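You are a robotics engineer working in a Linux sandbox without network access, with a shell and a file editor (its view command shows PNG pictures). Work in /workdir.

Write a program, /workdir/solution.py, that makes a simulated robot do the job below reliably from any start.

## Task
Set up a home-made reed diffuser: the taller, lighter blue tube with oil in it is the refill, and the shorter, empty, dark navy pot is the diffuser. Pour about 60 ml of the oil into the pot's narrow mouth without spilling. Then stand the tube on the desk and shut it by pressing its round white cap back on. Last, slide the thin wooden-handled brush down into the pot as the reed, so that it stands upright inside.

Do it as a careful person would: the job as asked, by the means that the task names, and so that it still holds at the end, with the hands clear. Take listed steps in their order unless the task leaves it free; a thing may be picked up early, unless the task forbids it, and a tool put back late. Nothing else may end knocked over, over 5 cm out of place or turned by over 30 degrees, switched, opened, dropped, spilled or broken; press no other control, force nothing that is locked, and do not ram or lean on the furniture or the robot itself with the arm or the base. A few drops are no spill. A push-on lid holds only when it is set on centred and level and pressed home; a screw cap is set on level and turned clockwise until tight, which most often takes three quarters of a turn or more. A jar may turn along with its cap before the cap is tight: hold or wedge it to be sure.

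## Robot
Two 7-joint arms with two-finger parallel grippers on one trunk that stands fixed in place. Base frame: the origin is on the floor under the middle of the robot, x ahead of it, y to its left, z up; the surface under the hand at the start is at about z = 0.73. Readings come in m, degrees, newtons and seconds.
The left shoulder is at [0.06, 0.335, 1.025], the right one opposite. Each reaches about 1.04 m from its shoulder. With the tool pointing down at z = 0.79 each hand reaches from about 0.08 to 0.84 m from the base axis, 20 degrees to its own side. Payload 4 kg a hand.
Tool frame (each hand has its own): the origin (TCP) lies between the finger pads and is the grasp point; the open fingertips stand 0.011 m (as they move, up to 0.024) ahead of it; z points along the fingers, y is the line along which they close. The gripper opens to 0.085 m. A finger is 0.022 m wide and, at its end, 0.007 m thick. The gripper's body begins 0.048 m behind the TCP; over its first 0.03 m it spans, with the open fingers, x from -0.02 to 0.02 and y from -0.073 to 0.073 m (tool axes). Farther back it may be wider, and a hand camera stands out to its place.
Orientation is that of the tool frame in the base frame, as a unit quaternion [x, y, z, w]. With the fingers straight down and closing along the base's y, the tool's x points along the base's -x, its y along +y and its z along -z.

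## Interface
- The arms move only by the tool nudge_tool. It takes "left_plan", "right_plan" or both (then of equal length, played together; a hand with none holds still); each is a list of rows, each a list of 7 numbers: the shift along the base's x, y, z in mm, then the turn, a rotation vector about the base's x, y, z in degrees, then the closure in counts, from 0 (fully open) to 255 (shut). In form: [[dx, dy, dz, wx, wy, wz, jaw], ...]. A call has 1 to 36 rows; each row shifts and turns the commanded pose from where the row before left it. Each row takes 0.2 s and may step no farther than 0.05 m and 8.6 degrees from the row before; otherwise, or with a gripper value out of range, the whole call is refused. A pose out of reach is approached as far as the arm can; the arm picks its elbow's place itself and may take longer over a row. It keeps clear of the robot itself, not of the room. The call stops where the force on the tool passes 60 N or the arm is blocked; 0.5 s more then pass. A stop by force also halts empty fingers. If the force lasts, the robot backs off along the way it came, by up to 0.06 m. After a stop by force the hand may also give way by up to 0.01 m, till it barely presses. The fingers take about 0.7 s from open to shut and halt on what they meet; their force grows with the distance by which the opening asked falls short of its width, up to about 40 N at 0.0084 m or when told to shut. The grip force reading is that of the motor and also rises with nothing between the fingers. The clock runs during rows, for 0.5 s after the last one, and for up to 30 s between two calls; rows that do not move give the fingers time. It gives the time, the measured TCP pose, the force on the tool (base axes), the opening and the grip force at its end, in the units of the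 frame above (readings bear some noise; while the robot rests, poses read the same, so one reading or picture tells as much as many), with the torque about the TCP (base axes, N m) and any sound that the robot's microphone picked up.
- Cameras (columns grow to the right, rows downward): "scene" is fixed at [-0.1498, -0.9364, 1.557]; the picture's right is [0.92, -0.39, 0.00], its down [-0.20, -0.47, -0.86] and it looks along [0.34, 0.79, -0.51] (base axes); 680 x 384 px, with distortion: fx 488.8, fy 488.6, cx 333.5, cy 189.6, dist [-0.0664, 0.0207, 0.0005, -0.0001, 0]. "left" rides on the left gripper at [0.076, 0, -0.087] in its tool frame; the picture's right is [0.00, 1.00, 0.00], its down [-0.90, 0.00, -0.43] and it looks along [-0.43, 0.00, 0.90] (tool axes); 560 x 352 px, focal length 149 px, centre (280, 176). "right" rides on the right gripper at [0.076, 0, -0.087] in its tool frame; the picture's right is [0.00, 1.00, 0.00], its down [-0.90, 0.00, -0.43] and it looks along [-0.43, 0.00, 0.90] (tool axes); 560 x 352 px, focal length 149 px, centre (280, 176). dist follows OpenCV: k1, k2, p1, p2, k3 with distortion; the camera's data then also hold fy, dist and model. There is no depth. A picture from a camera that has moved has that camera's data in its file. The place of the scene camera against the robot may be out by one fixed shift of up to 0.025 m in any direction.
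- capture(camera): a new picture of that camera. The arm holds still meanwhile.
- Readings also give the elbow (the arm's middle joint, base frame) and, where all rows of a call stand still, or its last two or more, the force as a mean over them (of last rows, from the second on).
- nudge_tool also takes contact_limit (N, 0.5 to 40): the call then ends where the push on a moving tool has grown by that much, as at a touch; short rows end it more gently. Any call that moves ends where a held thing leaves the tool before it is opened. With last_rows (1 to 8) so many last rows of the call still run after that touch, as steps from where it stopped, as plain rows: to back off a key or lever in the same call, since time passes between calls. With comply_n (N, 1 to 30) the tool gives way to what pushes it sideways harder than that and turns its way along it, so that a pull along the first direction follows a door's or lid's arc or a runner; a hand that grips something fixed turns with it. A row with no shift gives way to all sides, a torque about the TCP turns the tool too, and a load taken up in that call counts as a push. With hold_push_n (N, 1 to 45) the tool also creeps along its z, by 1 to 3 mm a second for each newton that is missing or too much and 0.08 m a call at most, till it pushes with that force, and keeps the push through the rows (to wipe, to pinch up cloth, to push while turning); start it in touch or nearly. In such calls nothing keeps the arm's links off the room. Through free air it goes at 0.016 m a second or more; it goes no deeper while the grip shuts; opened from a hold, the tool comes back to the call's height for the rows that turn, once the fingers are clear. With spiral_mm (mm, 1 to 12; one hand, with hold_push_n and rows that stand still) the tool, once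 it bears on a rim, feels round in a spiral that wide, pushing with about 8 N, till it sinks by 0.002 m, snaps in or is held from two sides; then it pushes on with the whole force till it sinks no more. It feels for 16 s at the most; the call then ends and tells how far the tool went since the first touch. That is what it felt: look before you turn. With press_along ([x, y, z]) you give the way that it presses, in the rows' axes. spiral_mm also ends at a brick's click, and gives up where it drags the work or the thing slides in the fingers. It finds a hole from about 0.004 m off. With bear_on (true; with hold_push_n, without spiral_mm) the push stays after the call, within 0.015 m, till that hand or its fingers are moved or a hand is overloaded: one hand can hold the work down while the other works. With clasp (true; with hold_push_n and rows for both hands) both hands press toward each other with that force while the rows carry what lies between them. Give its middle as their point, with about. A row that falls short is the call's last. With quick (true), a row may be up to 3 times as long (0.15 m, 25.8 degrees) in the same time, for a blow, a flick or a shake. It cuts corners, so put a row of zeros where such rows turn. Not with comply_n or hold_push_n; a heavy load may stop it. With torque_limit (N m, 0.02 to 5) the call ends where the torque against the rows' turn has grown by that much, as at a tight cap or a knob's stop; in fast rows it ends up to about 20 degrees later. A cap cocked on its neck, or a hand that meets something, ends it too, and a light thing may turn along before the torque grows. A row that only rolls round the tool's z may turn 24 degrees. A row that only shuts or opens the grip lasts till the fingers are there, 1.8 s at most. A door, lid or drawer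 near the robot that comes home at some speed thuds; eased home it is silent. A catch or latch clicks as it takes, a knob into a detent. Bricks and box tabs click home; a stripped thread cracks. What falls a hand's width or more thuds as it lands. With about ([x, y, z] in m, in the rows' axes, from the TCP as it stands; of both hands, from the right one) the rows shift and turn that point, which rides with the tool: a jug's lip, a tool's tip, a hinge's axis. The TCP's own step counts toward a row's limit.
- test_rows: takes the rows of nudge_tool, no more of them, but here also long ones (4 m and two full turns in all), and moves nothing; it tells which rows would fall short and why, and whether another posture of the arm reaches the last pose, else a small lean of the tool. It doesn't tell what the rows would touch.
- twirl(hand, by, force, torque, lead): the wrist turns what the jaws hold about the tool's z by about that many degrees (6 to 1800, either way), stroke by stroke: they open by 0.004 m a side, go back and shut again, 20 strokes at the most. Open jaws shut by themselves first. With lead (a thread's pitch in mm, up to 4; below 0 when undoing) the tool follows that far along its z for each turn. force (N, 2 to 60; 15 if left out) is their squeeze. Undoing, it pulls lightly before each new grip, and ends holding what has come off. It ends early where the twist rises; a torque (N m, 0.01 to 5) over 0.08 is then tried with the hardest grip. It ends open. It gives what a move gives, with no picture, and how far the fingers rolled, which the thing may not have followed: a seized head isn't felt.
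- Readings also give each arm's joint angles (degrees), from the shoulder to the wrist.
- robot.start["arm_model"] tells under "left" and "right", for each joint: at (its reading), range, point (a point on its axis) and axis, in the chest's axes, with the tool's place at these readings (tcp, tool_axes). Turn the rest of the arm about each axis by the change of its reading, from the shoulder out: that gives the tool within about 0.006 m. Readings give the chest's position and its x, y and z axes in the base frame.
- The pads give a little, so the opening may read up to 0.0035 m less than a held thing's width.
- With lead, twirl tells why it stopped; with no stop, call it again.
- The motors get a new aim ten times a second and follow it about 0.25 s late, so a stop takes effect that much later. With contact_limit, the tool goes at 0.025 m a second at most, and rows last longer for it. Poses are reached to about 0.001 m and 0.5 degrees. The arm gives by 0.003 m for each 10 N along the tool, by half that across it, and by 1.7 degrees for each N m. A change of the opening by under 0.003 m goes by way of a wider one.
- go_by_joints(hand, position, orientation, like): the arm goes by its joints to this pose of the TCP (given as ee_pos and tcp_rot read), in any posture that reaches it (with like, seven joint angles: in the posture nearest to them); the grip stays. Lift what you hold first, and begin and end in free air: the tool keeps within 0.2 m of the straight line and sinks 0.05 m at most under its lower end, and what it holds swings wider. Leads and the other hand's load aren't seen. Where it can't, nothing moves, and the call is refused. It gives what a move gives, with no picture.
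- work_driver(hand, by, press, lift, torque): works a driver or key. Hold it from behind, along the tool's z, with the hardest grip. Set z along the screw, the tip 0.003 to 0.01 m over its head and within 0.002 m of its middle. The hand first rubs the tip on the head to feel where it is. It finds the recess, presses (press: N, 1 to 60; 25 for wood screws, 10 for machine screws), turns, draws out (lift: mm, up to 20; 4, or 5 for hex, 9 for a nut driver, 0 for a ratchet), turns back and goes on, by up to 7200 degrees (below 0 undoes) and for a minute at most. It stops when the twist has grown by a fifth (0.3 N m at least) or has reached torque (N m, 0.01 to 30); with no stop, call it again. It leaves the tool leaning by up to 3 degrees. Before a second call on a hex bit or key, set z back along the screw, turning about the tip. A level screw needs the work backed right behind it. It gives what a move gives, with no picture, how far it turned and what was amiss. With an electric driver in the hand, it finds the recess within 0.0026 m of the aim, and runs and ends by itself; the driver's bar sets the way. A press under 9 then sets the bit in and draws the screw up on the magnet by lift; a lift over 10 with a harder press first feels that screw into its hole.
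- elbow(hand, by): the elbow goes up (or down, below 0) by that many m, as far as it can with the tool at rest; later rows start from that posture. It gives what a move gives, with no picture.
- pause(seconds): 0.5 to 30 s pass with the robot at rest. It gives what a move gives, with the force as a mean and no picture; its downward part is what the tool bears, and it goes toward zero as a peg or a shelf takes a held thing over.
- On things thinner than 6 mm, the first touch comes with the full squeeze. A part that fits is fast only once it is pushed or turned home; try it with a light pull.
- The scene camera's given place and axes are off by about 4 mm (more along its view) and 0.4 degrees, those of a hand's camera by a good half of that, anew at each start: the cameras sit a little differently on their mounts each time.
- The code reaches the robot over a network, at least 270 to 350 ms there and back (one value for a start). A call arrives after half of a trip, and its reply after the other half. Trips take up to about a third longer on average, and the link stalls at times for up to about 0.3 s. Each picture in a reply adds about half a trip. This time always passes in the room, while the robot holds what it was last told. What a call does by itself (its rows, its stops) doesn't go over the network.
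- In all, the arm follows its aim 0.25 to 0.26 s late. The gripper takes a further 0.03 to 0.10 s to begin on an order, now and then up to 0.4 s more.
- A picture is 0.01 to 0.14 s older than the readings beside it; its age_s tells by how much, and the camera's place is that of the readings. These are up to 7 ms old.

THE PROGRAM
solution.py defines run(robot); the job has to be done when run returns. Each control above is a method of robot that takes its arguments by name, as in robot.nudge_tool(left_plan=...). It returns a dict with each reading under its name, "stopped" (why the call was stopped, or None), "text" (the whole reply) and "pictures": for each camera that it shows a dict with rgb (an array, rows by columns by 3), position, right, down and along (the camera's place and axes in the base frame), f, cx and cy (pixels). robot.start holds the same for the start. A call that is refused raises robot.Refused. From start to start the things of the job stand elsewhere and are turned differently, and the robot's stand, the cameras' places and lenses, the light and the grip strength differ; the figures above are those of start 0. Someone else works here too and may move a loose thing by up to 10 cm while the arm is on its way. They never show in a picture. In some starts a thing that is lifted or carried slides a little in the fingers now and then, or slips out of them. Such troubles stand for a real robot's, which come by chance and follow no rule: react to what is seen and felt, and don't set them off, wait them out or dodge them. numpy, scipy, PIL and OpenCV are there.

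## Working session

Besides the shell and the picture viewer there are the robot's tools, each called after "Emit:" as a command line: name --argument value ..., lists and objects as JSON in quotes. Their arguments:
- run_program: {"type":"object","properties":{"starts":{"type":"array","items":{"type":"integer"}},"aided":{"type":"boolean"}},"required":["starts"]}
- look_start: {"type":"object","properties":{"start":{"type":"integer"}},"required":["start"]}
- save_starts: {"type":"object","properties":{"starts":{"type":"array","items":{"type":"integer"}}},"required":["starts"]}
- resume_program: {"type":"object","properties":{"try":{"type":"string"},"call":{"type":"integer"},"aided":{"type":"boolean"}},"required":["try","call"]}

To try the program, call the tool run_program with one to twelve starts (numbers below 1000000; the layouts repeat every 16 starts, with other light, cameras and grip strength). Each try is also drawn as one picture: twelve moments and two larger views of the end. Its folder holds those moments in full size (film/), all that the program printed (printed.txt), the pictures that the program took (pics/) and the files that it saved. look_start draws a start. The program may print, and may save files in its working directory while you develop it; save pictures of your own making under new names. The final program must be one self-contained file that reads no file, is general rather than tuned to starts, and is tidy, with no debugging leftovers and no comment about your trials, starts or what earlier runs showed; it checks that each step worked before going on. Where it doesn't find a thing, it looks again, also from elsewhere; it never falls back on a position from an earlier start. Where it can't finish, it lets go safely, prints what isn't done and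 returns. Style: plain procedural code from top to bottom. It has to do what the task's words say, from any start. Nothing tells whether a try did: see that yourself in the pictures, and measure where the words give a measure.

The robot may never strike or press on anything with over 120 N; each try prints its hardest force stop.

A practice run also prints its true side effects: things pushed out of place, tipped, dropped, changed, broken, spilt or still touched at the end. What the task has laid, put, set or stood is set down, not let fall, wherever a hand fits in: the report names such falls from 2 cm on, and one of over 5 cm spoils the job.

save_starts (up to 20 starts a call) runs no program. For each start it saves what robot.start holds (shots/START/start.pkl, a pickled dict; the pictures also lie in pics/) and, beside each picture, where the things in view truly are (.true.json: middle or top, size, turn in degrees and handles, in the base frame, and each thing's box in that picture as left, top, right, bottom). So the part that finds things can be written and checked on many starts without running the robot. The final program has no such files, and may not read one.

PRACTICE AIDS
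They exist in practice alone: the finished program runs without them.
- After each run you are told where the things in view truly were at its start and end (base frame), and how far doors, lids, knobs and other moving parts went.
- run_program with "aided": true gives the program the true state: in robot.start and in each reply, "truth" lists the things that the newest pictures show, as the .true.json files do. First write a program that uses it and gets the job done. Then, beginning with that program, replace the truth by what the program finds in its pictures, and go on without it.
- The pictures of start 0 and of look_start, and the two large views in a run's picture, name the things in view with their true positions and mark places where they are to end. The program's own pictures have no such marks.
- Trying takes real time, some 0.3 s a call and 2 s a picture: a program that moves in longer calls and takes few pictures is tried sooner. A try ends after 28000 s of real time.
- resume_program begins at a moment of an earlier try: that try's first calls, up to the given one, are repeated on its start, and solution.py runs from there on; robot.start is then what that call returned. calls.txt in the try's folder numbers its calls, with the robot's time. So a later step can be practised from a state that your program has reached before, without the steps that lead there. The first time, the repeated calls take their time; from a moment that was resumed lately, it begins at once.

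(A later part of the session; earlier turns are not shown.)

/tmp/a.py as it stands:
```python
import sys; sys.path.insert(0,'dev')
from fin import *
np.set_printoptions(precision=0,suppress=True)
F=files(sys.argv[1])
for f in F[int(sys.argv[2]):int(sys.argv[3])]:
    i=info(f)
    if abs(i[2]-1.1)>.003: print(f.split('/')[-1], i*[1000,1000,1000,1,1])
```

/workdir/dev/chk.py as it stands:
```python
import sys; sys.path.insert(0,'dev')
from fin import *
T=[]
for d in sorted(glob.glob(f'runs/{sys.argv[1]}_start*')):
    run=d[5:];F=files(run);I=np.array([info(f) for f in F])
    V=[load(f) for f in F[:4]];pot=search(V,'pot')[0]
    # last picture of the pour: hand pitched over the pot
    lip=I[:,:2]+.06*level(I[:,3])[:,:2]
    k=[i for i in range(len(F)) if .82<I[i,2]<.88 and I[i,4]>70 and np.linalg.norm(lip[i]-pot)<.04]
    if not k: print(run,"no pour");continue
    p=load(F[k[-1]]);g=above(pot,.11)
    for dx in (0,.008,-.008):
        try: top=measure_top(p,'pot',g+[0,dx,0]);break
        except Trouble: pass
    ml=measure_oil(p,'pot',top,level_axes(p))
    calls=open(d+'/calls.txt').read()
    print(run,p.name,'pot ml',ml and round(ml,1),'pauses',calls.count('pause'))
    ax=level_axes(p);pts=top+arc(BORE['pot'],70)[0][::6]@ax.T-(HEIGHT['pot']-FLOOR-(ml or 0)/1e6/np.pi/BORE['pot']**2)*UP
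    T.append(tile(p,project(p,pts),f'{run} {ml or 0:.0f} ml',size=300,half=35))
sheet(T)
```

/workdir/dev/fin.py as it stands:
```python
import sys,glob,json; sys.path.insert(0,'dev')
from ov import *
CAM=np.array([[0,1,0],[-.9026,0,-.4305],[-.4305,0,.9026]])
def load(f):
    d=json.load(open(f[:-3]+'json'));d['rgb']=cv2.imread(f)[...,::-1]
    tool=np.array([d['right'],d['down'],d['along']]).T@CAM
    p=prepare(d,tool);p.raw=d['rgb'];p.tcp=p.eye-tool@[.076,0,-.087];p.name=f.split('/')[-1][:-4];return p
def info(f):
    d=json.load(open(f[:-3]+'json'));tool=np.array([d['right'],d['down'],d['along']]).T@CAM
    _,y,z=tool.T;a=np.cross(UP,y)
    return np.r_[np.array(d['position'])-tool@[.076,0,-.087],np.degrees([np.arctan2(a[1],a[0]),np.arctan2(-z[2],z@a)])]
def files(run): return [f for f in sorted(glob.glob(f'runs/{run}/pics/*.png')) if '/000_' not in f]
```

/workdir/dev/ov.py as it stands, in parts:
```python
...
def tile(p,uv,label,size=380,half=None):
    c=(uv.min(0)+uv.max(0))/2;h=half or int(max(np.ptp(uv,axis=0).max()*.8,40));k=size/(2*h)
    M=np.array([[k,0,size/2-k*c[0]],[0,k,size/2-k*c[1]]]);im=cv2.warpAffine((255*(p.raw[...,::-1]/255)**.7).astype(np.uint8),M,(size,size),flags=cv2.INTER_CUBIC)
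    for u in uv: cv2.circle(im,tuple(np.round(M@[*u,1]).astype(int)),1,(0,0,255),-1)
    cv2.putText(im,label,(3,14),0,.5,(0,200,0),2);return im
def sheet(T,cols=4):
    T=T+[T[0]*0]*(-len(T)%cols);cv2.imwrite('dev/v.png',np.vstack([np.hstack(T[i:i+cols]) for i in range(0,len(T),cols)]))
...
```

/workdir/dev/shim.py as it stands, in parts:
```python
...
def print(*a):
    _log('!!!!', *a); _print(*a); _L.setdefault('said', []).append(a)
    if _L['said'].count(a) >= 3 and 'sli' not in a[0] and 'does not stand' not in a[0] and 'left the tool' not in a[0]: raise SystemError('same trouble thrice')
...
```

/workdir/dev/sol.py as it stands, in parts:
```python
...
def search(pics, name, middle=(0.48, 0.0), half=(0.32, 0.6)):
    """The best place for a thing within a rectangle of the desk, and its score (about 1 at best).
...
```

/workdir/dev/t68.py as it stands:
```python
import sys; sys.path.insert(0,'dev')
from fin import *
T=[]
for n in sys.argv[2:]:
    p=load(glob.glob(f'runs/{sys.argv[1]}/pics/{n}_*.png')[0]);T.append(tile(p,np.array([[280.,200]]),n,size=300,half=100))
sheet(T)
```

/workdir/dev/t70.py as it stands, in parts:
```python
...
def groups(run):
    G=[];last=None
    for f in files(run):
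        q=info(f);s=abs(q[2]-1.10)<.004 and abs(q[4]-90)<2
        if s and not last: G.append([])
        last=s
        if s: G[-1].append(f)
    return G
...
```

Emit:
run_program --starts '[164,172,173,174,175,176,177,178,179,180,181,182]'

```text
start 164: the program ran to its end; ended at 481 s after 176 calls; force stops 0; side effects: none; picture: runs/068_start164/film.png
truly, at the start (base frame, m): ball tube middle [0.454, -0.153, 0.797], turned 92.0 degrees; brush pot middle [0.322, 0.301, 0.785], turned 2.0 degrees; dusting brush middle [0.4, -0.272, 0.734], turned -180.0 degrees; brush pot top [0.322, 0.301, 0.736], turned 2.0 degrees; sponge middle [0.545, 0.08, 0.746]; mug middle [0.57, 0.25, 0.777], turned -140.0 degrees; ball tube cap middle [0.35, -0.2, 0.741], turned 180.0 degrees; plastic tub middle [0.817, -0.038, 0.956], turned 180.0 degrees; table tennis ball middle [0.57, -0.165, 0.754], turned -15.0 degrees; table tennis ball middle [0.585, -0.23, 0.754], turned 179.0 degrees; table tennis ball middle [0.598, -0.12, 0.754], turned -112.0 degrees
truly, at the end (base frame, m): ball tube middle [0.461, -0.066, 0.797], turned 96.0 degrees; brush pot middle [0.322, 0.301, 0.785], turned 2.0 degrees; dusting brush middle [0.338, 0.29, 0.833], turned -133.0 degrees; brush pot top [0.322, 0.301, 0.736], turned 2.0 degrees; mug middle [0.57, 0.25, 0.777], turned -140.0 degrees; ball tube cap middle [0.461, -0.066, 0.869], turned 180.0 degrees; table tennis ball middle [0.585, -0.23, 0.754], turned 179.0 degrees; cracked ball middle [0.646, -0.247, 0.751], turned -83.0 degrees; table tennis ball middle [0.57, -0.165, 0.754], turned -15.0 degrees; usb stick middle [0.586, -0.375, 0.734], turned -110.0 degrees; table tennis ball middle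 [0.64, -0.175, 0.754], turned 82.0 degrees; ball tray middle [0.61, -0.18, 0.746], turned 180.0 degrees; table tennis ball middle [0.598, -0.12, 0.754], turned -112.0 degrees; table tennis ball middle [0.65, -0.115, 0.754], turned 151.0 degrees; plastic tub middle [0.817, -0.038, 0.956], turned 180.0 degrees; sponge middle [0.545, 0.08, 0.746]

start 172: the program ran to its end; ended at 629 s after 266 calls; force stops 0; side effects: none; picture: runs/068_start172/film.png
truly, at the start (base frame, m): ball tube middle [0.495, -0.145, 0.797], turned -85.0 degrees; brush pot middle [0.364, -0.116, 0.785], turned -39.0 degrees; dusting brush middle [0.4, -0.272, 0.734], turned -180.0 degrees; brush pot top [0.364, -0.116, 0.736], turned -39.0 degrees
truly, at the end (base frame, m): ball tube middle [0.495, -0.091, 0.797], turned -85.0 degrees; brush pot middle [0.364, -0.116, 0.785], turned -39.0 degrees; dusting brush middle [0.368, -0.097, 0.834], turned -15.0 degrees; brush pot top [0.364, -0.116, 0.736], turned -39.0 degrees; ball tube cap middle [0.495, -0.091, 0.868], turned -179.0 degrees; mug middle [0.57, 0.25, 0.777], turned -140.0 degrees; table tennis ball middle [0.585, -0.23, 0.754], turned 179.0 degrees; cracked ball middle [0.646, -0.247, 0.751], turned -83.0 degrees; table tennis ball middle [0.57, -0.165, 0.754], turned -15.0 degrees; usb stick middle [0.586, -0.375, 0.734], turned -110.0 degrees; table tennis ball middle [0.64, -0.175, 0.754], turned 82.0 degrees; ball tray middle [0.61, -0.18, 0.746], turned 180.0 degrees; table tennis ball middle [0.598, -0.12, 0.754], turned -112.0 degrees; table tennis ball middle [0.65, -0.115, 0.754], turned 151.0 degrees; sponge middle [0.545, 0.08, 0.746]
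While capping the tube: the cap does not go onto the tube.

start 173: the program ran to its end; ended at 394 s after 154 calls; force stops 0; side effects: none; picture: runs/068_start173/film.png
truly, at the start (base frame, m): ball tube middle [0.394, 0.042, 0.797], turned -61.0 degrees; brush pot middle [0.41, 0.336, 0.785], turned -92.0 degrees; dusting brush middle [0.4, -0.172, 0.734], turned -180.0 degrees; brush pot top [0.41, 0.336, 0.736], turned -92.0 degrees; table tennis ball middle [0.57, -0.065, 0.754], turned -15.0 degrees; ball tube cap middle [0.35, -0.1, 0.741], turned 180.0 degrees; table tennis ball middle [0.585, -0.13, 0.754], turned 179.0 degrees; table tennis ball middle [0.598, -0.02, 0.754], turned -112.0 degrees; sponge middle [0.545, 0.18, 0.746]; mug middle [0.57, 0.35, 0.777], turned -140.0 degrees; table tennis ball middle [0.64, -0.075, 0.754], turned 82.0 degrees; ball tray middle [0.61, -0.08, 0.746], turned 180.0 degrees; table tennis ball middle [0.65, -0.015, 0.754], turned 151.0 degrees; plastic tub middle [0.817, 0.062, 0.956], turned 180.0 degrees; cracked ball middle [0.646, -0.147, 0.751], turned -83.0 degrees
truly, at the end (base frame, m): ball tube middle [0.369, 0.061, 0.797], turned -67.0 degrees; brush pot middle [0.41, 0.336, 0.785], turned -92.0 degrees; dusting brush middle [0.415, 0.317, 0.833], turned -165.0 degrees; brush pot top [0.41, 0.336, 0.736], turned -92.0 degrees; mug middle [0.57, 0.35, 0.777], turned -140.0 degrees; usb stick middle [0.586, -0.275, 0.734], turned -110.0 degrees; ball tube cap middle [0.369, 0.061, 0.868], turned 180.0 degrees; sponge middle [0.545, 0.18, 0.746]; table tennis ball middle [0.585, -0.13, 0.754], turned 179.0 degrees; cracked ball middle [0.646, -0.147, 0.751], turned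 -83.0 degrees; plastic tub middle [0.817, 0.062, 0.956], turned 180.0 degrees; table tennis ball middle [0.57, -0.065, 0.754], turned -15.0 degrees; table tennis ball middle [0.64, -0.075, 0.754], turned 82.0 degrees; ball tray middle [0.61, -0.08, 0.746], turned 180.0 degrees; gamepad plug middle [0.673, -0.511, 0.742], turned 13.0 degrees; wooden riser middle [0.817, 0.062, 0.809], turned 180.0 degrees

start 174: the program ran to its end; ended at 374 s after 152 calls; force stops 0; side effects: none; picture: runs/068_start174/film.png
truly, at the start (base frame, m): ball tube middle [0.489, -0.12, 0.797], turned -121.0 degrees; brush pot middle [0.347, 0.058, 0.785], turned -38.0 degrees; dusting brush middle [0.4, -0.222, 0.734], turned -180.0 degrees; brush pot top [0.347, 0.058, 0.736], turned -38.0 degrees; table tennis ball middle [0.585, -0.18, 0.754], turned 179.0 degrees; usb stick middle [0.586, -0.325, 0.734], turned -110.0 degrees; sponge middle [0.545, 0.13, 0.746]; ball tube cap middle [0.35, -0.15, 0.741], turned 180.0 degrees; table tennis ball middle [0.57, -0.115, 0.754], turned -15.0 degrees; cracked ball middle [0.646, -0.197, 0.751], turned -83.0 degrees; mug middle [0.57, 0.3, 0.777], turned -140.0 degrees; ball tray middle [0.61, -0.13, 0.746], turned 180.0 degrees; table tennis ball middle [0.64, -0.125, 0.754], turned 82.0 degrees; table tennis ball middle [0.598, -0.07, 0.754], turned -112.0 degrees; plastic tub middle [0.817, 0.012, 0.956], turned 180.0 degrees; table tennis ball middle [0.65, -0.065, 0.754], turned 151.0 degrees
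truly, at the end (base frame, m): ball tube middle [0.497, -0.049, 0.797], turned -121.0 degrees; brush pot middle [0.347, 0.058, 0.785], turned -38.0 degrees; dusting brush middle [0.352, 0.039, 0.834], turned -164.0 degrees; brush pot top [0.347, 0.058, 0.736], turned -38.0 degrees; mug middle [0.57, 0.3, 0.777], turned -140.0 degrees; ball tube cap middle [0.497, -0.049, 0.869], turned -180.0 degrees; table tennis ball middle [0.585, -0.18, 0.754], turned 179.0 degrees; usb stick middle [0.586, -0.325, 0.734], turned -110.0 degrees; cracked ball middle [0.646, -0.197, 0.751], turned -83.0 degrees; sponge middle [0.545, 0.13, 0.746]; table tennis ball middle [0.57, -0.115, 0.754], turned -15.0 degrees; table tennis ball middle [0.64, -0.125, 0.754], turned 82.0 degrees; ball tray middle [0.61, -0.13, 0.746], turned 180.0 degrees; table tennis ball middle [0.598, -0.07, 0.754], turned -112.0 degrees; plastic tub middle [0.817, 0.012, 0.956], turned 180.0 degrees; table tennis ball middle [0.65, -0.065, 0.754], turned 151.0 degrees

start 175: the program ran to its end; ended at 531 s after 210 calls; force stops 0; side effects: none; picture: runs/068_start175/film.png
truly, at the start (base frame, m): ball tube middle [0.489, -0.079, 0.797], turned -66.0 degrees; brush pot middle [0.45, 0.331, 0.785], turned -115.0 degrees; dusting brush middle [0.4, -0.222, 0.734], turned -180.0 degrees; brush pot top [0.45, 0.331, 0.736], turned -115.0 degrees; sponge middle [0.545, 0.13, 0.746]; mug middle [0.57, 0.3, 0.777], turned -140.0 degrees; ball tube cap middle [0.35, -0.15, 0.741], turned 180.0 degrees; table tennis ball middle [0.57, -0.115, 0.754], turned -15.0 degrees; table tennis ball middle [0.585, -0.18, 0.754], turned 179.0 degrees; table tennis ball middle [0.598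, -0.07, 0.754], turned -112.0 degrees; table tennis ball middle [0.64, -0.125, 0.754], turned 82.0 degrees; ball tray middle [0.61, -0.13, 0.746], turned 180.0 degrees; cracked ball middle [0.646, -0.197, 0.751], turned -83.0 degrees; table tennis ball middle [0.65, -0.065, 0.754], turned 151.0 degrees
truly, at the end (base frame, m): ball tube middle [0.478, -0.008, 0.797], turned -67.0 degrees; brush pot middle [0.45, 0.331, 0.785], turned -115.0 degrees; dusting brush middle [0.456, 0.345, 0.828], turned 165.0 degrees; brush pot top [0.45, 0.331, 0.736], turned -115.0 degrees; mug middle [0.57, 0.3, 0.777], turned -140.0 degrees; table tennis ball middle [0.585, -0.18, 0.754], turned 179.0 degrees; usb stick middle [0.586, -0.325, 0.734], turned -110.0 degrees; ball tube cap middle [0.478, -0.008, 0.868], turned -179.0 degrees; cracked ball middle [0.646, -0.197, 0.751], turned -83.0 degrees; sponge middle [0.545, 0.13, 0.746]; table tennis ball middle [0.57, -0.115, 0.754], turned -15.0 degrees; table tennis ball middle [0.64, -0.125, 0.754], turned 82.0 degrees; ball tray middle [0.61, -0.13, 0.746], turned 180.0 degrees; table tennis ball middle [0.598, -0.07, 0.754], turned -112.0 degrees; plastic tub middle [0.817, 0.012, 0.956], turned 180.0 degrees; table tennis ball middle [0.65, -0.065, 0.754], turned 151.0 degrees
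While capping the tube: the cap has slipped in the fingers.

start 176: the program ran to its end; ended at 410 s after 151 calls; force stops 0; side effects: none; picture: runs/068_start176/film.png
truly, at the start (base frame, m): ball tube middle [0.44, -0.068, 0.797], turned 120.0 degrees; brush pot middle [0.303, 0.355, 0.785], turned -98.0 degrees; dusting brush middle [0.4, -0.222, 0.734], turned -180.0 degrees; brush pot top [0.303, 0.355, 0.736], turned -98.0 degrees; mug middle [0.57, 0.3, 0.777], turned -140.0 degrees; sponge middle [0.545, 0.13, 0.746]; ball tube cap middle [0.35, -0.15, 0.741], turned 180.0 degrees
truly, at the end (base frame, m): ball tube middle [0.47, -0.017, 0.797], turned 120.0 degrees; brush pot middle [0.303, 0.355, 0.785], turned -98.0 degrees; dusting brush middle [0.308, 0.336, 0.834], turned -164.0 degrees; brush pot top [0.303, 0.355, 0.736], turned -98.0 degrees; mug middle [0.57, 0.3, 0.777], turned -140.0 degrees; table tennis ball middle [0.585, -0.18, 0.754], turned 179.0 degrees; usb stick middle [0.586, -0.325, 0.734], turned -110.0 degrees; ball tube cap middle [0.47, -0.017, 0.868], turned 180.0 degrees; cracked ball middle [0.646, -0.197, 0.751], turned -83.0 degrees; sponge middle [0.545, 0.13, 0.746]; table tennis ball middle [0.57, -0.115, 0.754], turned -15.0 degrees; table tennis ball middle [0.64, -0.125, 0.754], turned 82.0 degrees; ball tray middle [0.61, -0.13, 0.746], turned -180.0 degrees; table tennis ball middle [0.598, -0.07, 0.754], turned -112.0 degrees; plastic tub middle [0.817, 0.012, 0.956], turned -180.0 degrees; table tennis ball middle [0.65, -0.065, 0.754], turned 151.0 degrees
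truly, parts that move: top pedestal drawer slides from 0 (shut) to 455 (open) mm: 0 at the start, 0 to 0 on the way, 0 at the end

start 177: the program ran to its end; ended at 391 s after 153 calls; force stops 0; side effects: none; picture: runs/068_start177/film.png
truly, at the start (base frame, m): ball tube middle [0.483, -0.156, 0.797], turned -108.0 degrees; brush pot middle [0.312, 0.259, 0.785], turned 65.0 degrees; dusting brush middle [0.4, -0.272, 0.734], turned -180.0 degrees; brush pot top [0.312, 0.259, 0.736], turned 65.0 degrees; mug middle [0.57, 0.25, 0.777], turned -140.0 degrees; sponge middle [0.545, 0.08, 0.746]; ball tube cap middle [0.35, -0.2, 0.741], turned 180.0 degrees
truly, at the end (base frame, m): ball tube middle [0.497, -0.1, 0.797], turned -109.0 degrees; brush pot middle [0.312, 0.259, 0.785], turned 65.0 degrees; dusting brush middle [0.326, 0.245, 0.834], turned -135.0 degrees; brush pot top [0.312, 0.259, 0.736], turned 65.0 degrees; ball tube cap middle [0.497, -0.1, 0.869], turned 179.0 degrees; mug middle [0.57, 0.25, 0.777], turned -140.0 degrees; table tennis ball middle [0.585, -0.23, 0.754], turned 179.0 degrees; cracked ball middle [0.646, -0.247, 0.751], turned -83.0 degrees; table tennis ball middle [0.57, -0.165, 0.754], turned -15.0 degrees; usb stick middle [0.586, -0.375, 0.734], turned -110.0 degrees; table tennis ball middle [0.64, -0.175, 0.754], turned 82.0 degrees; ball tray middle [0.61, -0.18, 0.746], turned 180.0 degrees; table tennis ball middle [0.598, -0.12, 0.754], turned -112.0 degrees; table tennis ball middle [0.65, -0.115, 0.754], turned 151.0 degrees; sponge middle [0.545, 0.08, 0.746]

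start 178: the program ran to its end; ended at 363 s after 141 calls; force stops 0; side effects: none; picture: runs/068_start178/film.png
truly, at the start (base frame, m): ball tube middle [0.437, -0.057, 0.797], turned -85.0 degrees; brush pot middle [0.485, 0.196, 0.785], turned -75.0 degrees; dusting brush middle [0.45, -0.222, 0.734], turned -180.0 degrees; brush pot top [0.485, 0.196, 0.736], turned -75.0 degrees; ball tube cap middle [0.4, -0.15, 0.741], turned 180.0 degrees; table tennis ball middle [0.635, -0.18, 0.754], turned 179.0 degrees; table tennis ball middle [0.62, -0.115, 0.754], turned -15.0 degrees; table tennis ball middle [0.648, -0.07, 0.754], turned -112.0 degrees; sponge middle [0.595, 0.13, 0.746]; ball tray middle [0.66, -0.13, 0.746], turned -180.0 degrees; usb stick middle [0.636, -0.325, 0.734], turned -110.0 degrees; cracked ball middle [0.696, -0.197, 0.751], turned -83.0 degrees; table tennis ball middle [0.69, -0.125, 0.754], turned 82.0 degrees; mug middle [0.62, 0.3, 0.777], turned -140.0 degrees; table tennis ball middle [0.7, -0.065, 0.754], turned 151.0 degrees
truly, at the end (base frame, m): ball tube middle [0.429, 0.013, 0.797], turned -84.0 degrees; brush pot middle [0.485, 0.196, 0.785], turned -75.0 degrees; dusting brush middle [0.493, 0.178, 0.834], turned -152.0 degrees; brush pot top [0.485, 0.196, 0.736], turned -75.0 degrees; mug middle [0.62, 0.3, 0.777], turned -140.0 degrees; table tennis ball middle [0.635, -0.18, 0.754], turned 179.0 degrees; usb stick middle [0.636, -0.325, 0.734], turned -110.0 degrees; ball tube cap middle [0.429, 0.013, 0.868], turned 180.0 degrees; cracked ball middle [0.696, -0.197, 0.751], turned -83.0 degrees; sponge middle [0.595, 0.13, 0.746]; table tennis ball middle [0.62, -0.115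, 0.754], turned -15.0 degrees; table tennis ball middle [0.69, -0.125, 0.754], turned 82.0 degrees; ball tray middle [0.66, -0.13, 0.746], turned -180.0 degrees; table tennis ball middle [0.648, -0.07, 0.754], turned -112.0 degrees; table tennis ball middle [0.7, -0.065, 0.754], turned 151.0 degrees

start 179: the program ran to its end; ended at 444 s after 178 calls; force stops 0; side effects: none; picture: runs/068_start179/film.png
truly, at the start (base frame, m): ball tube middle [0.485, -0.064, 0.797], turned -47.0 degrees; brush pot middle [0.393, 0.196, 0.785], turned 116.0 degrees; dusting brush middle [0.4, -0.222, 0.734], turned -180.0 degrees; brush pot top [0.393, 0.196, 0.736], turned 116.0 degrees; sponge middle [0.545, 0.13, 0.746]; ball tube cap middle [0.35, -0.15, 0.741], turned 180.0 degrees; mug middle [0.57, 0.3, 0.777], turned -140.0 degrees; table tennis ball middle [0.57, -0.115, 0.754], turned -15.0 degrees; table tennis ball middle [0.585, -0.18, 0.754], turned 179.0 degrees; table tennis ball middle [0.598, -0.07, 0.754], turned -112.0 degrees; table tennis ball middle [0.64, -0.125, 0.754], turned 82.0 degrees; ball tray middle [0.61, -0.13, 0.746], turned 180.0 degrees; cracked ball middle [0.646, -0.197, 0.751], turned -83.0 degrees; plastic tub middle [0.817, 0.012, 0.956], turned 180.0 degrees
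truly, at the end (base frame, m): ball tube middle [0.477, -0.005, 0.797], turned -51.0 degrees; brush pot middle [0.393, 0.196, 0.785], turned 116.0 degrees; dusting brush middle [0.385, 0.178, 0.833], turned 154.0 degrees; brush pot top [0.393, 0.196, 0.736], turned 116.0 degrees; mug middle [0.57, 0.3, 0.777], turned -140.0 degrees; table tennis ball middle [0.585, -0.18, 0.754], turned 179.0 degrees; usb stick middle [0.586, -0.325, 0.734], turned -110.0 degrees; cracked ball middle [0.646, -0.197, 0.751], turned -83.0 degrees; ball tube cap middle [0.477, -0.005, 0.868], turned 180.0 degrees; sponge middle [0.545, 0.13, 0.746]; table tennis ball middle [0.57, -0.115, 0.754], turned -15.0 degrees; table tennis ball middle [0.64, -0.125, 0.754], turned 82.0 degrees; ball tray middle [0.61, -0.13, 0.746], turned 180.0 degrees; table tennis ball middle [0.598, -0.07, 0.754], turned -112.0 degrees; plastic tub middle [0.817, 0.012, 0.956], turned 180.0 degrees; table tennis ball middle [0.65, -0.065, 0.754], turned 151.0 degrees
While bringing the brush to the pot: a move was stopped in row 5 (left hand): the held thing left the tool; the commanded pose is now the measured one.
While standing the brush in the pot: the brush does not stand in the pot.

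start 180: the program ran to its end; ended at 656 s after 249 calls; force stops 0; side effects: none; picture: runs/068_start180/film.png
truly, at the start (base frame, m): ball tube middle [0.454, -0.153, 0.797], turned 92.0 degrees; brush pot middle [0.322, 0.301, 0.785], turned 2.0 degrees; dusting brush middle [0.4, -0.272, 0.734], turned -180.0 degrees; brush pot top [0.322, 0.301, 0.736], turned 2.0 degrees; table tennis ball middle [0.585, -0.23, 0.754], turned 179.0 degrees; ball tube cap middle [0.35, -0.2, 0.741], turned 180.0 degrees; table tennis ball middle [0.57, -0.165, 0.754], turned -15.0 degrees; usb stick middle [0.586, -0.375, 0.734], turned -110.0 degrees; mug middle [0.57, 0.25, 0.777], turned -140.0 degrees; cracked ball middle [0.646, -0.247, 0.751], turned -83.0 degrees; sponge middle [0.545, 0.08, 0.746]; ball tray middle [0.61, -0.18, 0.746], turned 180.0 degrees; table tennis ball middle [0.64, -0.175, 0.754], turned 82.0 degrees; table tennis ball middle [0.598, -0.12, 0.754], turned -112.0 degrees; table tennis ball middle [0.65, -0.115, 0.754], turned 151.0 degrees
truly, at the end (base frame, m): ball tube middle [0.478, -0.077, 0.797], turned 96.0 degrees; brush pot middle [0.322, 0.301, 0.785], turned 2.0 degrees; dusting brush middle [0.336, 0.287, 0.834], turned -137.0 degrees; brush pot top [0.322, 0.301, 0.736], turned 2.0 degrees; ball tube cap middle [0.478, -0.077, 0.868], turned -180.0 degrees; mug middle [0.57, 0.25, 0.777], turned -140.0 degrees; table tennis ball middle [0.585, -0.23, 0.754], turned 179.0 degrees; cracked ball middle [0.646, -0.247, 0.751], turned -83.0 degrees; table tennis ball middle [0.57, -0.165, 0.754], turned -15.0 degrees; usb stick middle [0.586, -0.375, 0.734], turned -110.0 degrees; table tennis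 ball middle [0.64, -0.175, 0.754], turned 82.0 degrees; ball tray middle [0.61, -0.18, 0.746], turned 180.0 degrees; table tennis ball middle [0.598, -0.12, 0.754], turned -112.0 degrees; table tennis ball middle [0.65, -0.115, 0.754], turned 151.0 degrees; plastic tub middle [0.817, -0.038, 0.956], turned 180.0 degrees; sponge middle [0.545, 0.08, 0.746]
While capping the tube: the cap has slipped in the fingers.
While bringing the brush to the pot: the fingers missed the brush.
While standing the brush in the pot: the brush does not stand in the pot.

start 181: the program ran to its end; ended at 364 s after 139 calls; force stops 0; side effects: none; picture: runs/068_start181/film.png
truly, at the start (base frame, m): ball tube middle [0.417, -0.045, 0.797], turned -155.0 degrees; brush pot middle [0.52, 0.017, 0.785], turned 85.0 degrees; dusting brush middle [0.4, -0.222, 0.734], turned -180.0 degrees; brush pot top [0.52, 0.017, 0.736], turned 85.0 degrees; sponge middle [0.545, 0.13, 0.746]; mug middle [0.57, 0.3, 0.777], turned -140.0 degrees; ball tube cap middle [0.35, -0.15, 0.741], turned 180.0 degrees; plastic tub middle [0.817, 0.012, 0.956], turned 180.0 degrees; table tennis ball middle [0.585, -0.18, 0.754], turned 179.0 degrees; table tennis ball middle [0.57, -0.115, 0.754], turned -15.0 degrees; table tennis ball middle [0.598, -0.07, 0.754], turned -112.0 degrees
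truly, at the end (base frame, m): ball tube middle [0.386, 0.019, 0.797], turned -157.0 degrees; brush pot middle [0.52, 0.017, 0.785], turned 85.0 degrees; dusting brush middle [0.522, 0.031, 0.828], turned 167.0 degrees; brush pot top [0.52, 0.017, 0.736], turned 85.0 degrees; mug middle [0.57, 0.3, 0.777], turned -140.0 degrees; table tennis ball middle [0.585, -0.18, 0.754], turned 179.0 degrees; usb stick middle [0.586, -0.325, 0.734], turned -110.0 degrees; cracked ball middle [0.646, -0.197, 0.751], turned -83.0 degrees; sponge middle [0.545, 0.13, 0.746]; table tennis ball middle [0.57, -0.115, 0.754], turned -15.0 degrees; ball tube cap middle [0.386, 0.019, 0.868], turned 180.0 degrees; table tennis ball middle [0.64, -0.125, 0.754], turned 82.0 degrees; ball tray middle [0.61, -0.13, 0.746], turned 180.0 degrees; table tennis ball middle [0.598, -0.07, 0.754], turned -112.0 degrees; table tennis ball middle [0.65, -0.065, 0.754], turned 151.0 degrees

start 182: the program ran to its end; ended at 589 s after 235 calls; force stops 0; side effects: none; picture: runs/068_start182/film.png
truly, at the start (base frame, m): ball tube middle [0.376, -0.015, 0.797], turned 63.0 degrees; brush pot middle [0.279, 0.028, 0.785], turned 151.0 degrees; dusting brush middle [0.4, -0.222, 0.734], turned -180.0 degrees; brush pot top [0.279, 0.028, 0.736], turned 151.0 degrees; ball tube cap middle [0.35, -0.15, 0.741], turned 180.0 degrees; sponge middle [0.545, 0.13, 0.746]
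truly, at the end (base frame, m): ball tube middle [0.418, 0.025, 0.797], turned 71.0 degrees; brush pot middle [0.279, 0.028, 0.785], turned 151.0 degrees; dusting brush middle [0.286, 0.01, 0.833], turned -151.0 degrees; brush pot top [0.279, 0.028, 0.736], turned 151.0 degrees; mug middle [0.57, 0.3, 0.777], turned -140.0 degrees; table tennis ball middle [0.585, -0.18, 0.754], turned 179.0 degrees; usb stick middle [0.586, -0.325, 0.734], turned -110.0 degrees; ball tube cap middle [0.418, 0.025, 0.869], turned 180.0 degrees; cracked ball middle [0.646, -0.197, 0.751], turned -83.0 degrees; sponge middle [0.545, 0.13, 0.746]; table tennis ball middle [0.57, -0.115, 0.754], turned -15.0 degrees; table tennis ball middle [0.64, -0.125, 0.754], turned 82.0 degrees; ball tray middle [0.61, -0.13, 0.746], turned 180.0 degrees; table tennis ball middle [0.598, -0.07, 0.754], turned -112.0 degrees; plastic tub middle [0.817, 0.012, 0.956], turned 180.0 degrees; table tennis ball middle [0.65, -0.065, 0.754], turned 151.0 degrees
While pouring the oil and standing the tube on the desk: a move was stopped in row 8 (right hand): the force on the tool changed by as much as was asked; the commanded pose now lies on the row's line, as far along as the tool got.
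While bringing the brush to the pot: the fingers missed the brush.
While standing the brush in the pot: the brush does not stand in the pot.
```

```bash
cd /workdir; python dev/chk.py 068 | cut -c10- | paste - - -; cat > dev/t71.py <<'E'
import sys; sys.path.insert(0,'dev')
from fin import *
T=[]
for run in sys.argv[1:]:
    F=[f for f in files(run) if abs(info(f)[2]-1.1)>.004]
    for f in F[-4:]:
        print(f[5:],info(f)*[1000,1000,1000,1,1]);T.append(tile(load(f),np.array([[280.,200]]),f[14:17]+' '+f[23:26],size=300,half=85))
sheet(T)
E
python dev/t71.py 068_start175 068_start181
```

```text
164 094_right pot ml 61.4 pauses 4	172 059_left pot ml 60.3 pauses 2	173 059_left pot ml 56.4 pauses 2
174 058_left pot ml 59.1 pauses 2	175 088_left pot ml 60.8 pauses 4	176 064_left pot ml 55.1 pauses 2
177 064_left pot ml 59.2 pauses 2	178 056_left pot ml 63.7 pauses 2	179 059_left pot ml 57.3 pauses 2
180 065_right pot ml 64.6 pauses 2	181 053_left pot ml 61.5 pauses 2	182 053_right pot ml 67.2 pauses 2
068_start175/pics/222_left.png [ 445.9  307.  1026.5   75.    19.6]
068_start175/pics/227_left.png [441.  292.1 892.4  75.1  17. ]
068_start175/pics/229_left.png [441.  292.  892.4  75.1  17. ]
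068_start175/pics/235_left.png [443.2 302.3 888.   75.1  34.9]
068_start181/pics/147_right.png [ 516.4  -14.9 1065.2   89.9   10.1]
068_start181/pics/149_right.png [ 514.8  -14.6 1014.    90.    10.1]
068_start181/pics/154_right.png [516.5 -30.8 896.2  89.9   7.2]
068_start181/pics/156_right.png [516.5 -30.8 896.2  89.9   7.2]
```

View /workdir/dev/v.png

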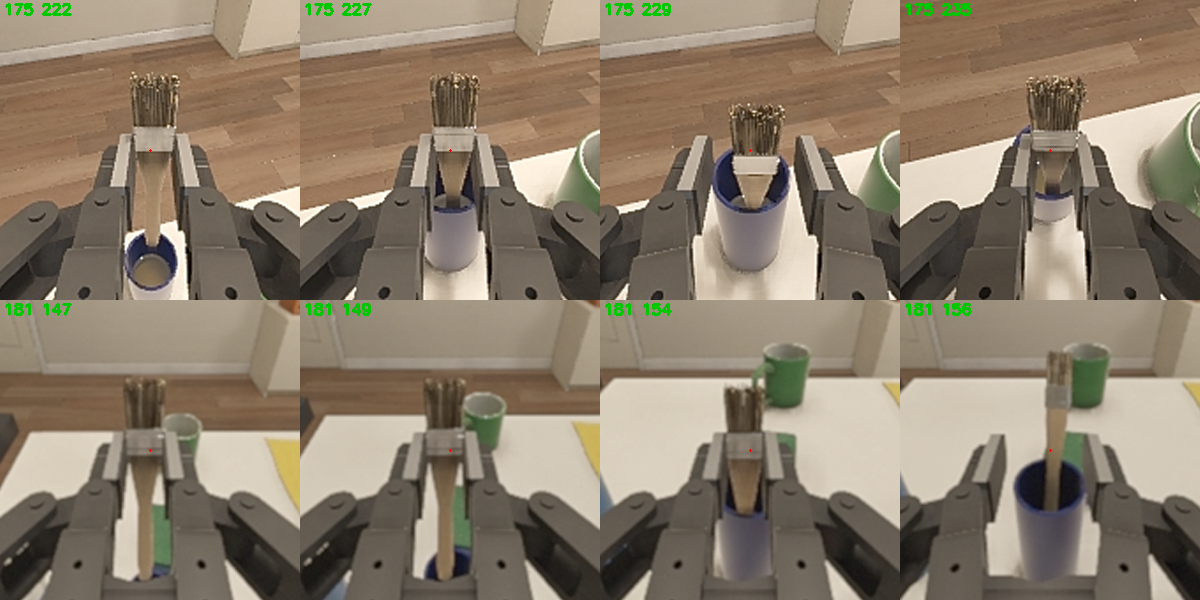

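```bash
cd /workdir && cat > dev/t72.py <<'E'
import sys; sys.path.insert(0,'dev')
from t70 import *
for run in ('068_start180','068_start182'):
    for g in groups(run)[-5:-1]:
        b,s=search([load(f) for f in g[-4:]],'brush');print(g[-1][5:],b*[1000,1000,1],round(s,2))
E
python dev/t72.py; python /tmp/a.py 068_start172 26 50 | paste - - | tr -s ' '
```

```text
068_start180/pics/136_right.png [ 398.  -268.5   90. ] 1.06
068_start180/pics/177_left.png [ 399.  -267.5   90. ] 1.05
068_start180/pics/216_left.png [ 416.5 -204.5   90. ] 1.05
068_start180/pics/250_right.png [ 391.5 -209.   135.4] 1.07
068_start182/pics/119_left.png [ 401.  -212.5   90. ] 1.11
068_start182/pics/160_right.png [ 402.  -218.5   89.6] 1.11
068_start182/pics/200_left.png [ 390.  -287.5   90. ] 1.09
068_start182/pics/232_right.png [ 393.  -283.5   90.4] 1.12
094_left.png [ 319. -206. 925. 15. 60.]	099_left.png [ 342. -205. 783. 15. 60.]
102_left.png [ 419. -109. 924. 15. 90.]	105_left.png [482. -95. 903. 15. 60.]
112_left.png [484. -95. 902. 15. 60.]	120_left.png [486. -96. 903. 15. 60.]
128_left.png [485. -94. 903. 15. 60.]	136_left.png [483. -93. 903. 15. 60.]
144_left.png [482. -95. 903. 15. 60.]	152_left.png [483. -96. 903. 15. 60.]
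159_left.png [485. -96. 903. 15. 60.]	166_left.png [485. -96. 899. 15. 60.]
172_left.png [ 342. -206. 753. 15. 60.]	192_left.png [ 319. -210. 923. 15. 60.]
197_left.png [ 343. -209. 785. 15. 60.]	200_left.png [ 421. -109. 924. 15. 90.]
202_left.png [484. -95. 903. 15. 60.]	210_left.png [484. -94. 905. 15. 60.]
```

```bash
cd /workdir && python - <<'E'
import sys; sys.path.insert(0,'dev')
from fin import *
def show(run,names):
    F=files(run);C=[l.split() for l in open(f'runs/{run}/calls.txt')]
    cap=[i for i,c in enumerate(C) if c[-1]=='capture'];t=np.array([float(c[1]) for c in C])
    for k,f in enumerate(F):
        q=info(f)
        if .875<q[2]<.91 and q[4]>55: print(f[5:],np.diff(t[cap[k]:cap[k]+7]),round(q[4]))
show('068_start172',0);show('064_start156',0);show('063_start140',0)
E
python dev/t68.py 068_start172 102 105 210 099
```

```text
068_start172/pics/105_left.png [2.  1.2 1.2 3.1 1.9 1.2] 60
068_start172/pics/112_left.png [2.  1.3 1.2 3.  1.8 1.3] 60
068_start172/pics/120_left.png [2.  1.3 1.2 3.1 1.8 1.3] 60
068_start172/pics/128_left.png [2.  1.3 1.2 3.2 1.9 1.2] 60
068_start172/pics/136_left.png [2.  1.5 1.2 3.1 1.9 1.2] 60
068_start172/pics/144_left.png [2.1 1.2 1.3 2.9 1.9 1.2] 60
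068_start172/pics/152_left.png [2.1 1.2 1.2 3.1 1.8 1.3] 60
068_start172/pics/159_left.png [2.1 1.2 1.2 3.  1.8 0.4] 60
068_start172/pics/166_left.png [2.  3.4 8.5 3.2 0.3 2.3] 60
068_start172/pics/202_left.png [1.8 1.3 1.3 3.  1.9 1.2] 60
068_start172/pics/210_left.png [2.  1.3 1.2 3.6 1.6 3. ] 60
064_start156/pics/103_left.png [2.  1.2 1.2 4.  1.7 2.4] 75
063_start140/pics/104_left.png [2.1 1.4 1.3 2.4 1.9 1.2] 75
063_start140/pics/111_left.png [2.  1.3 1.3 4.  1.6 2.6] 75
```

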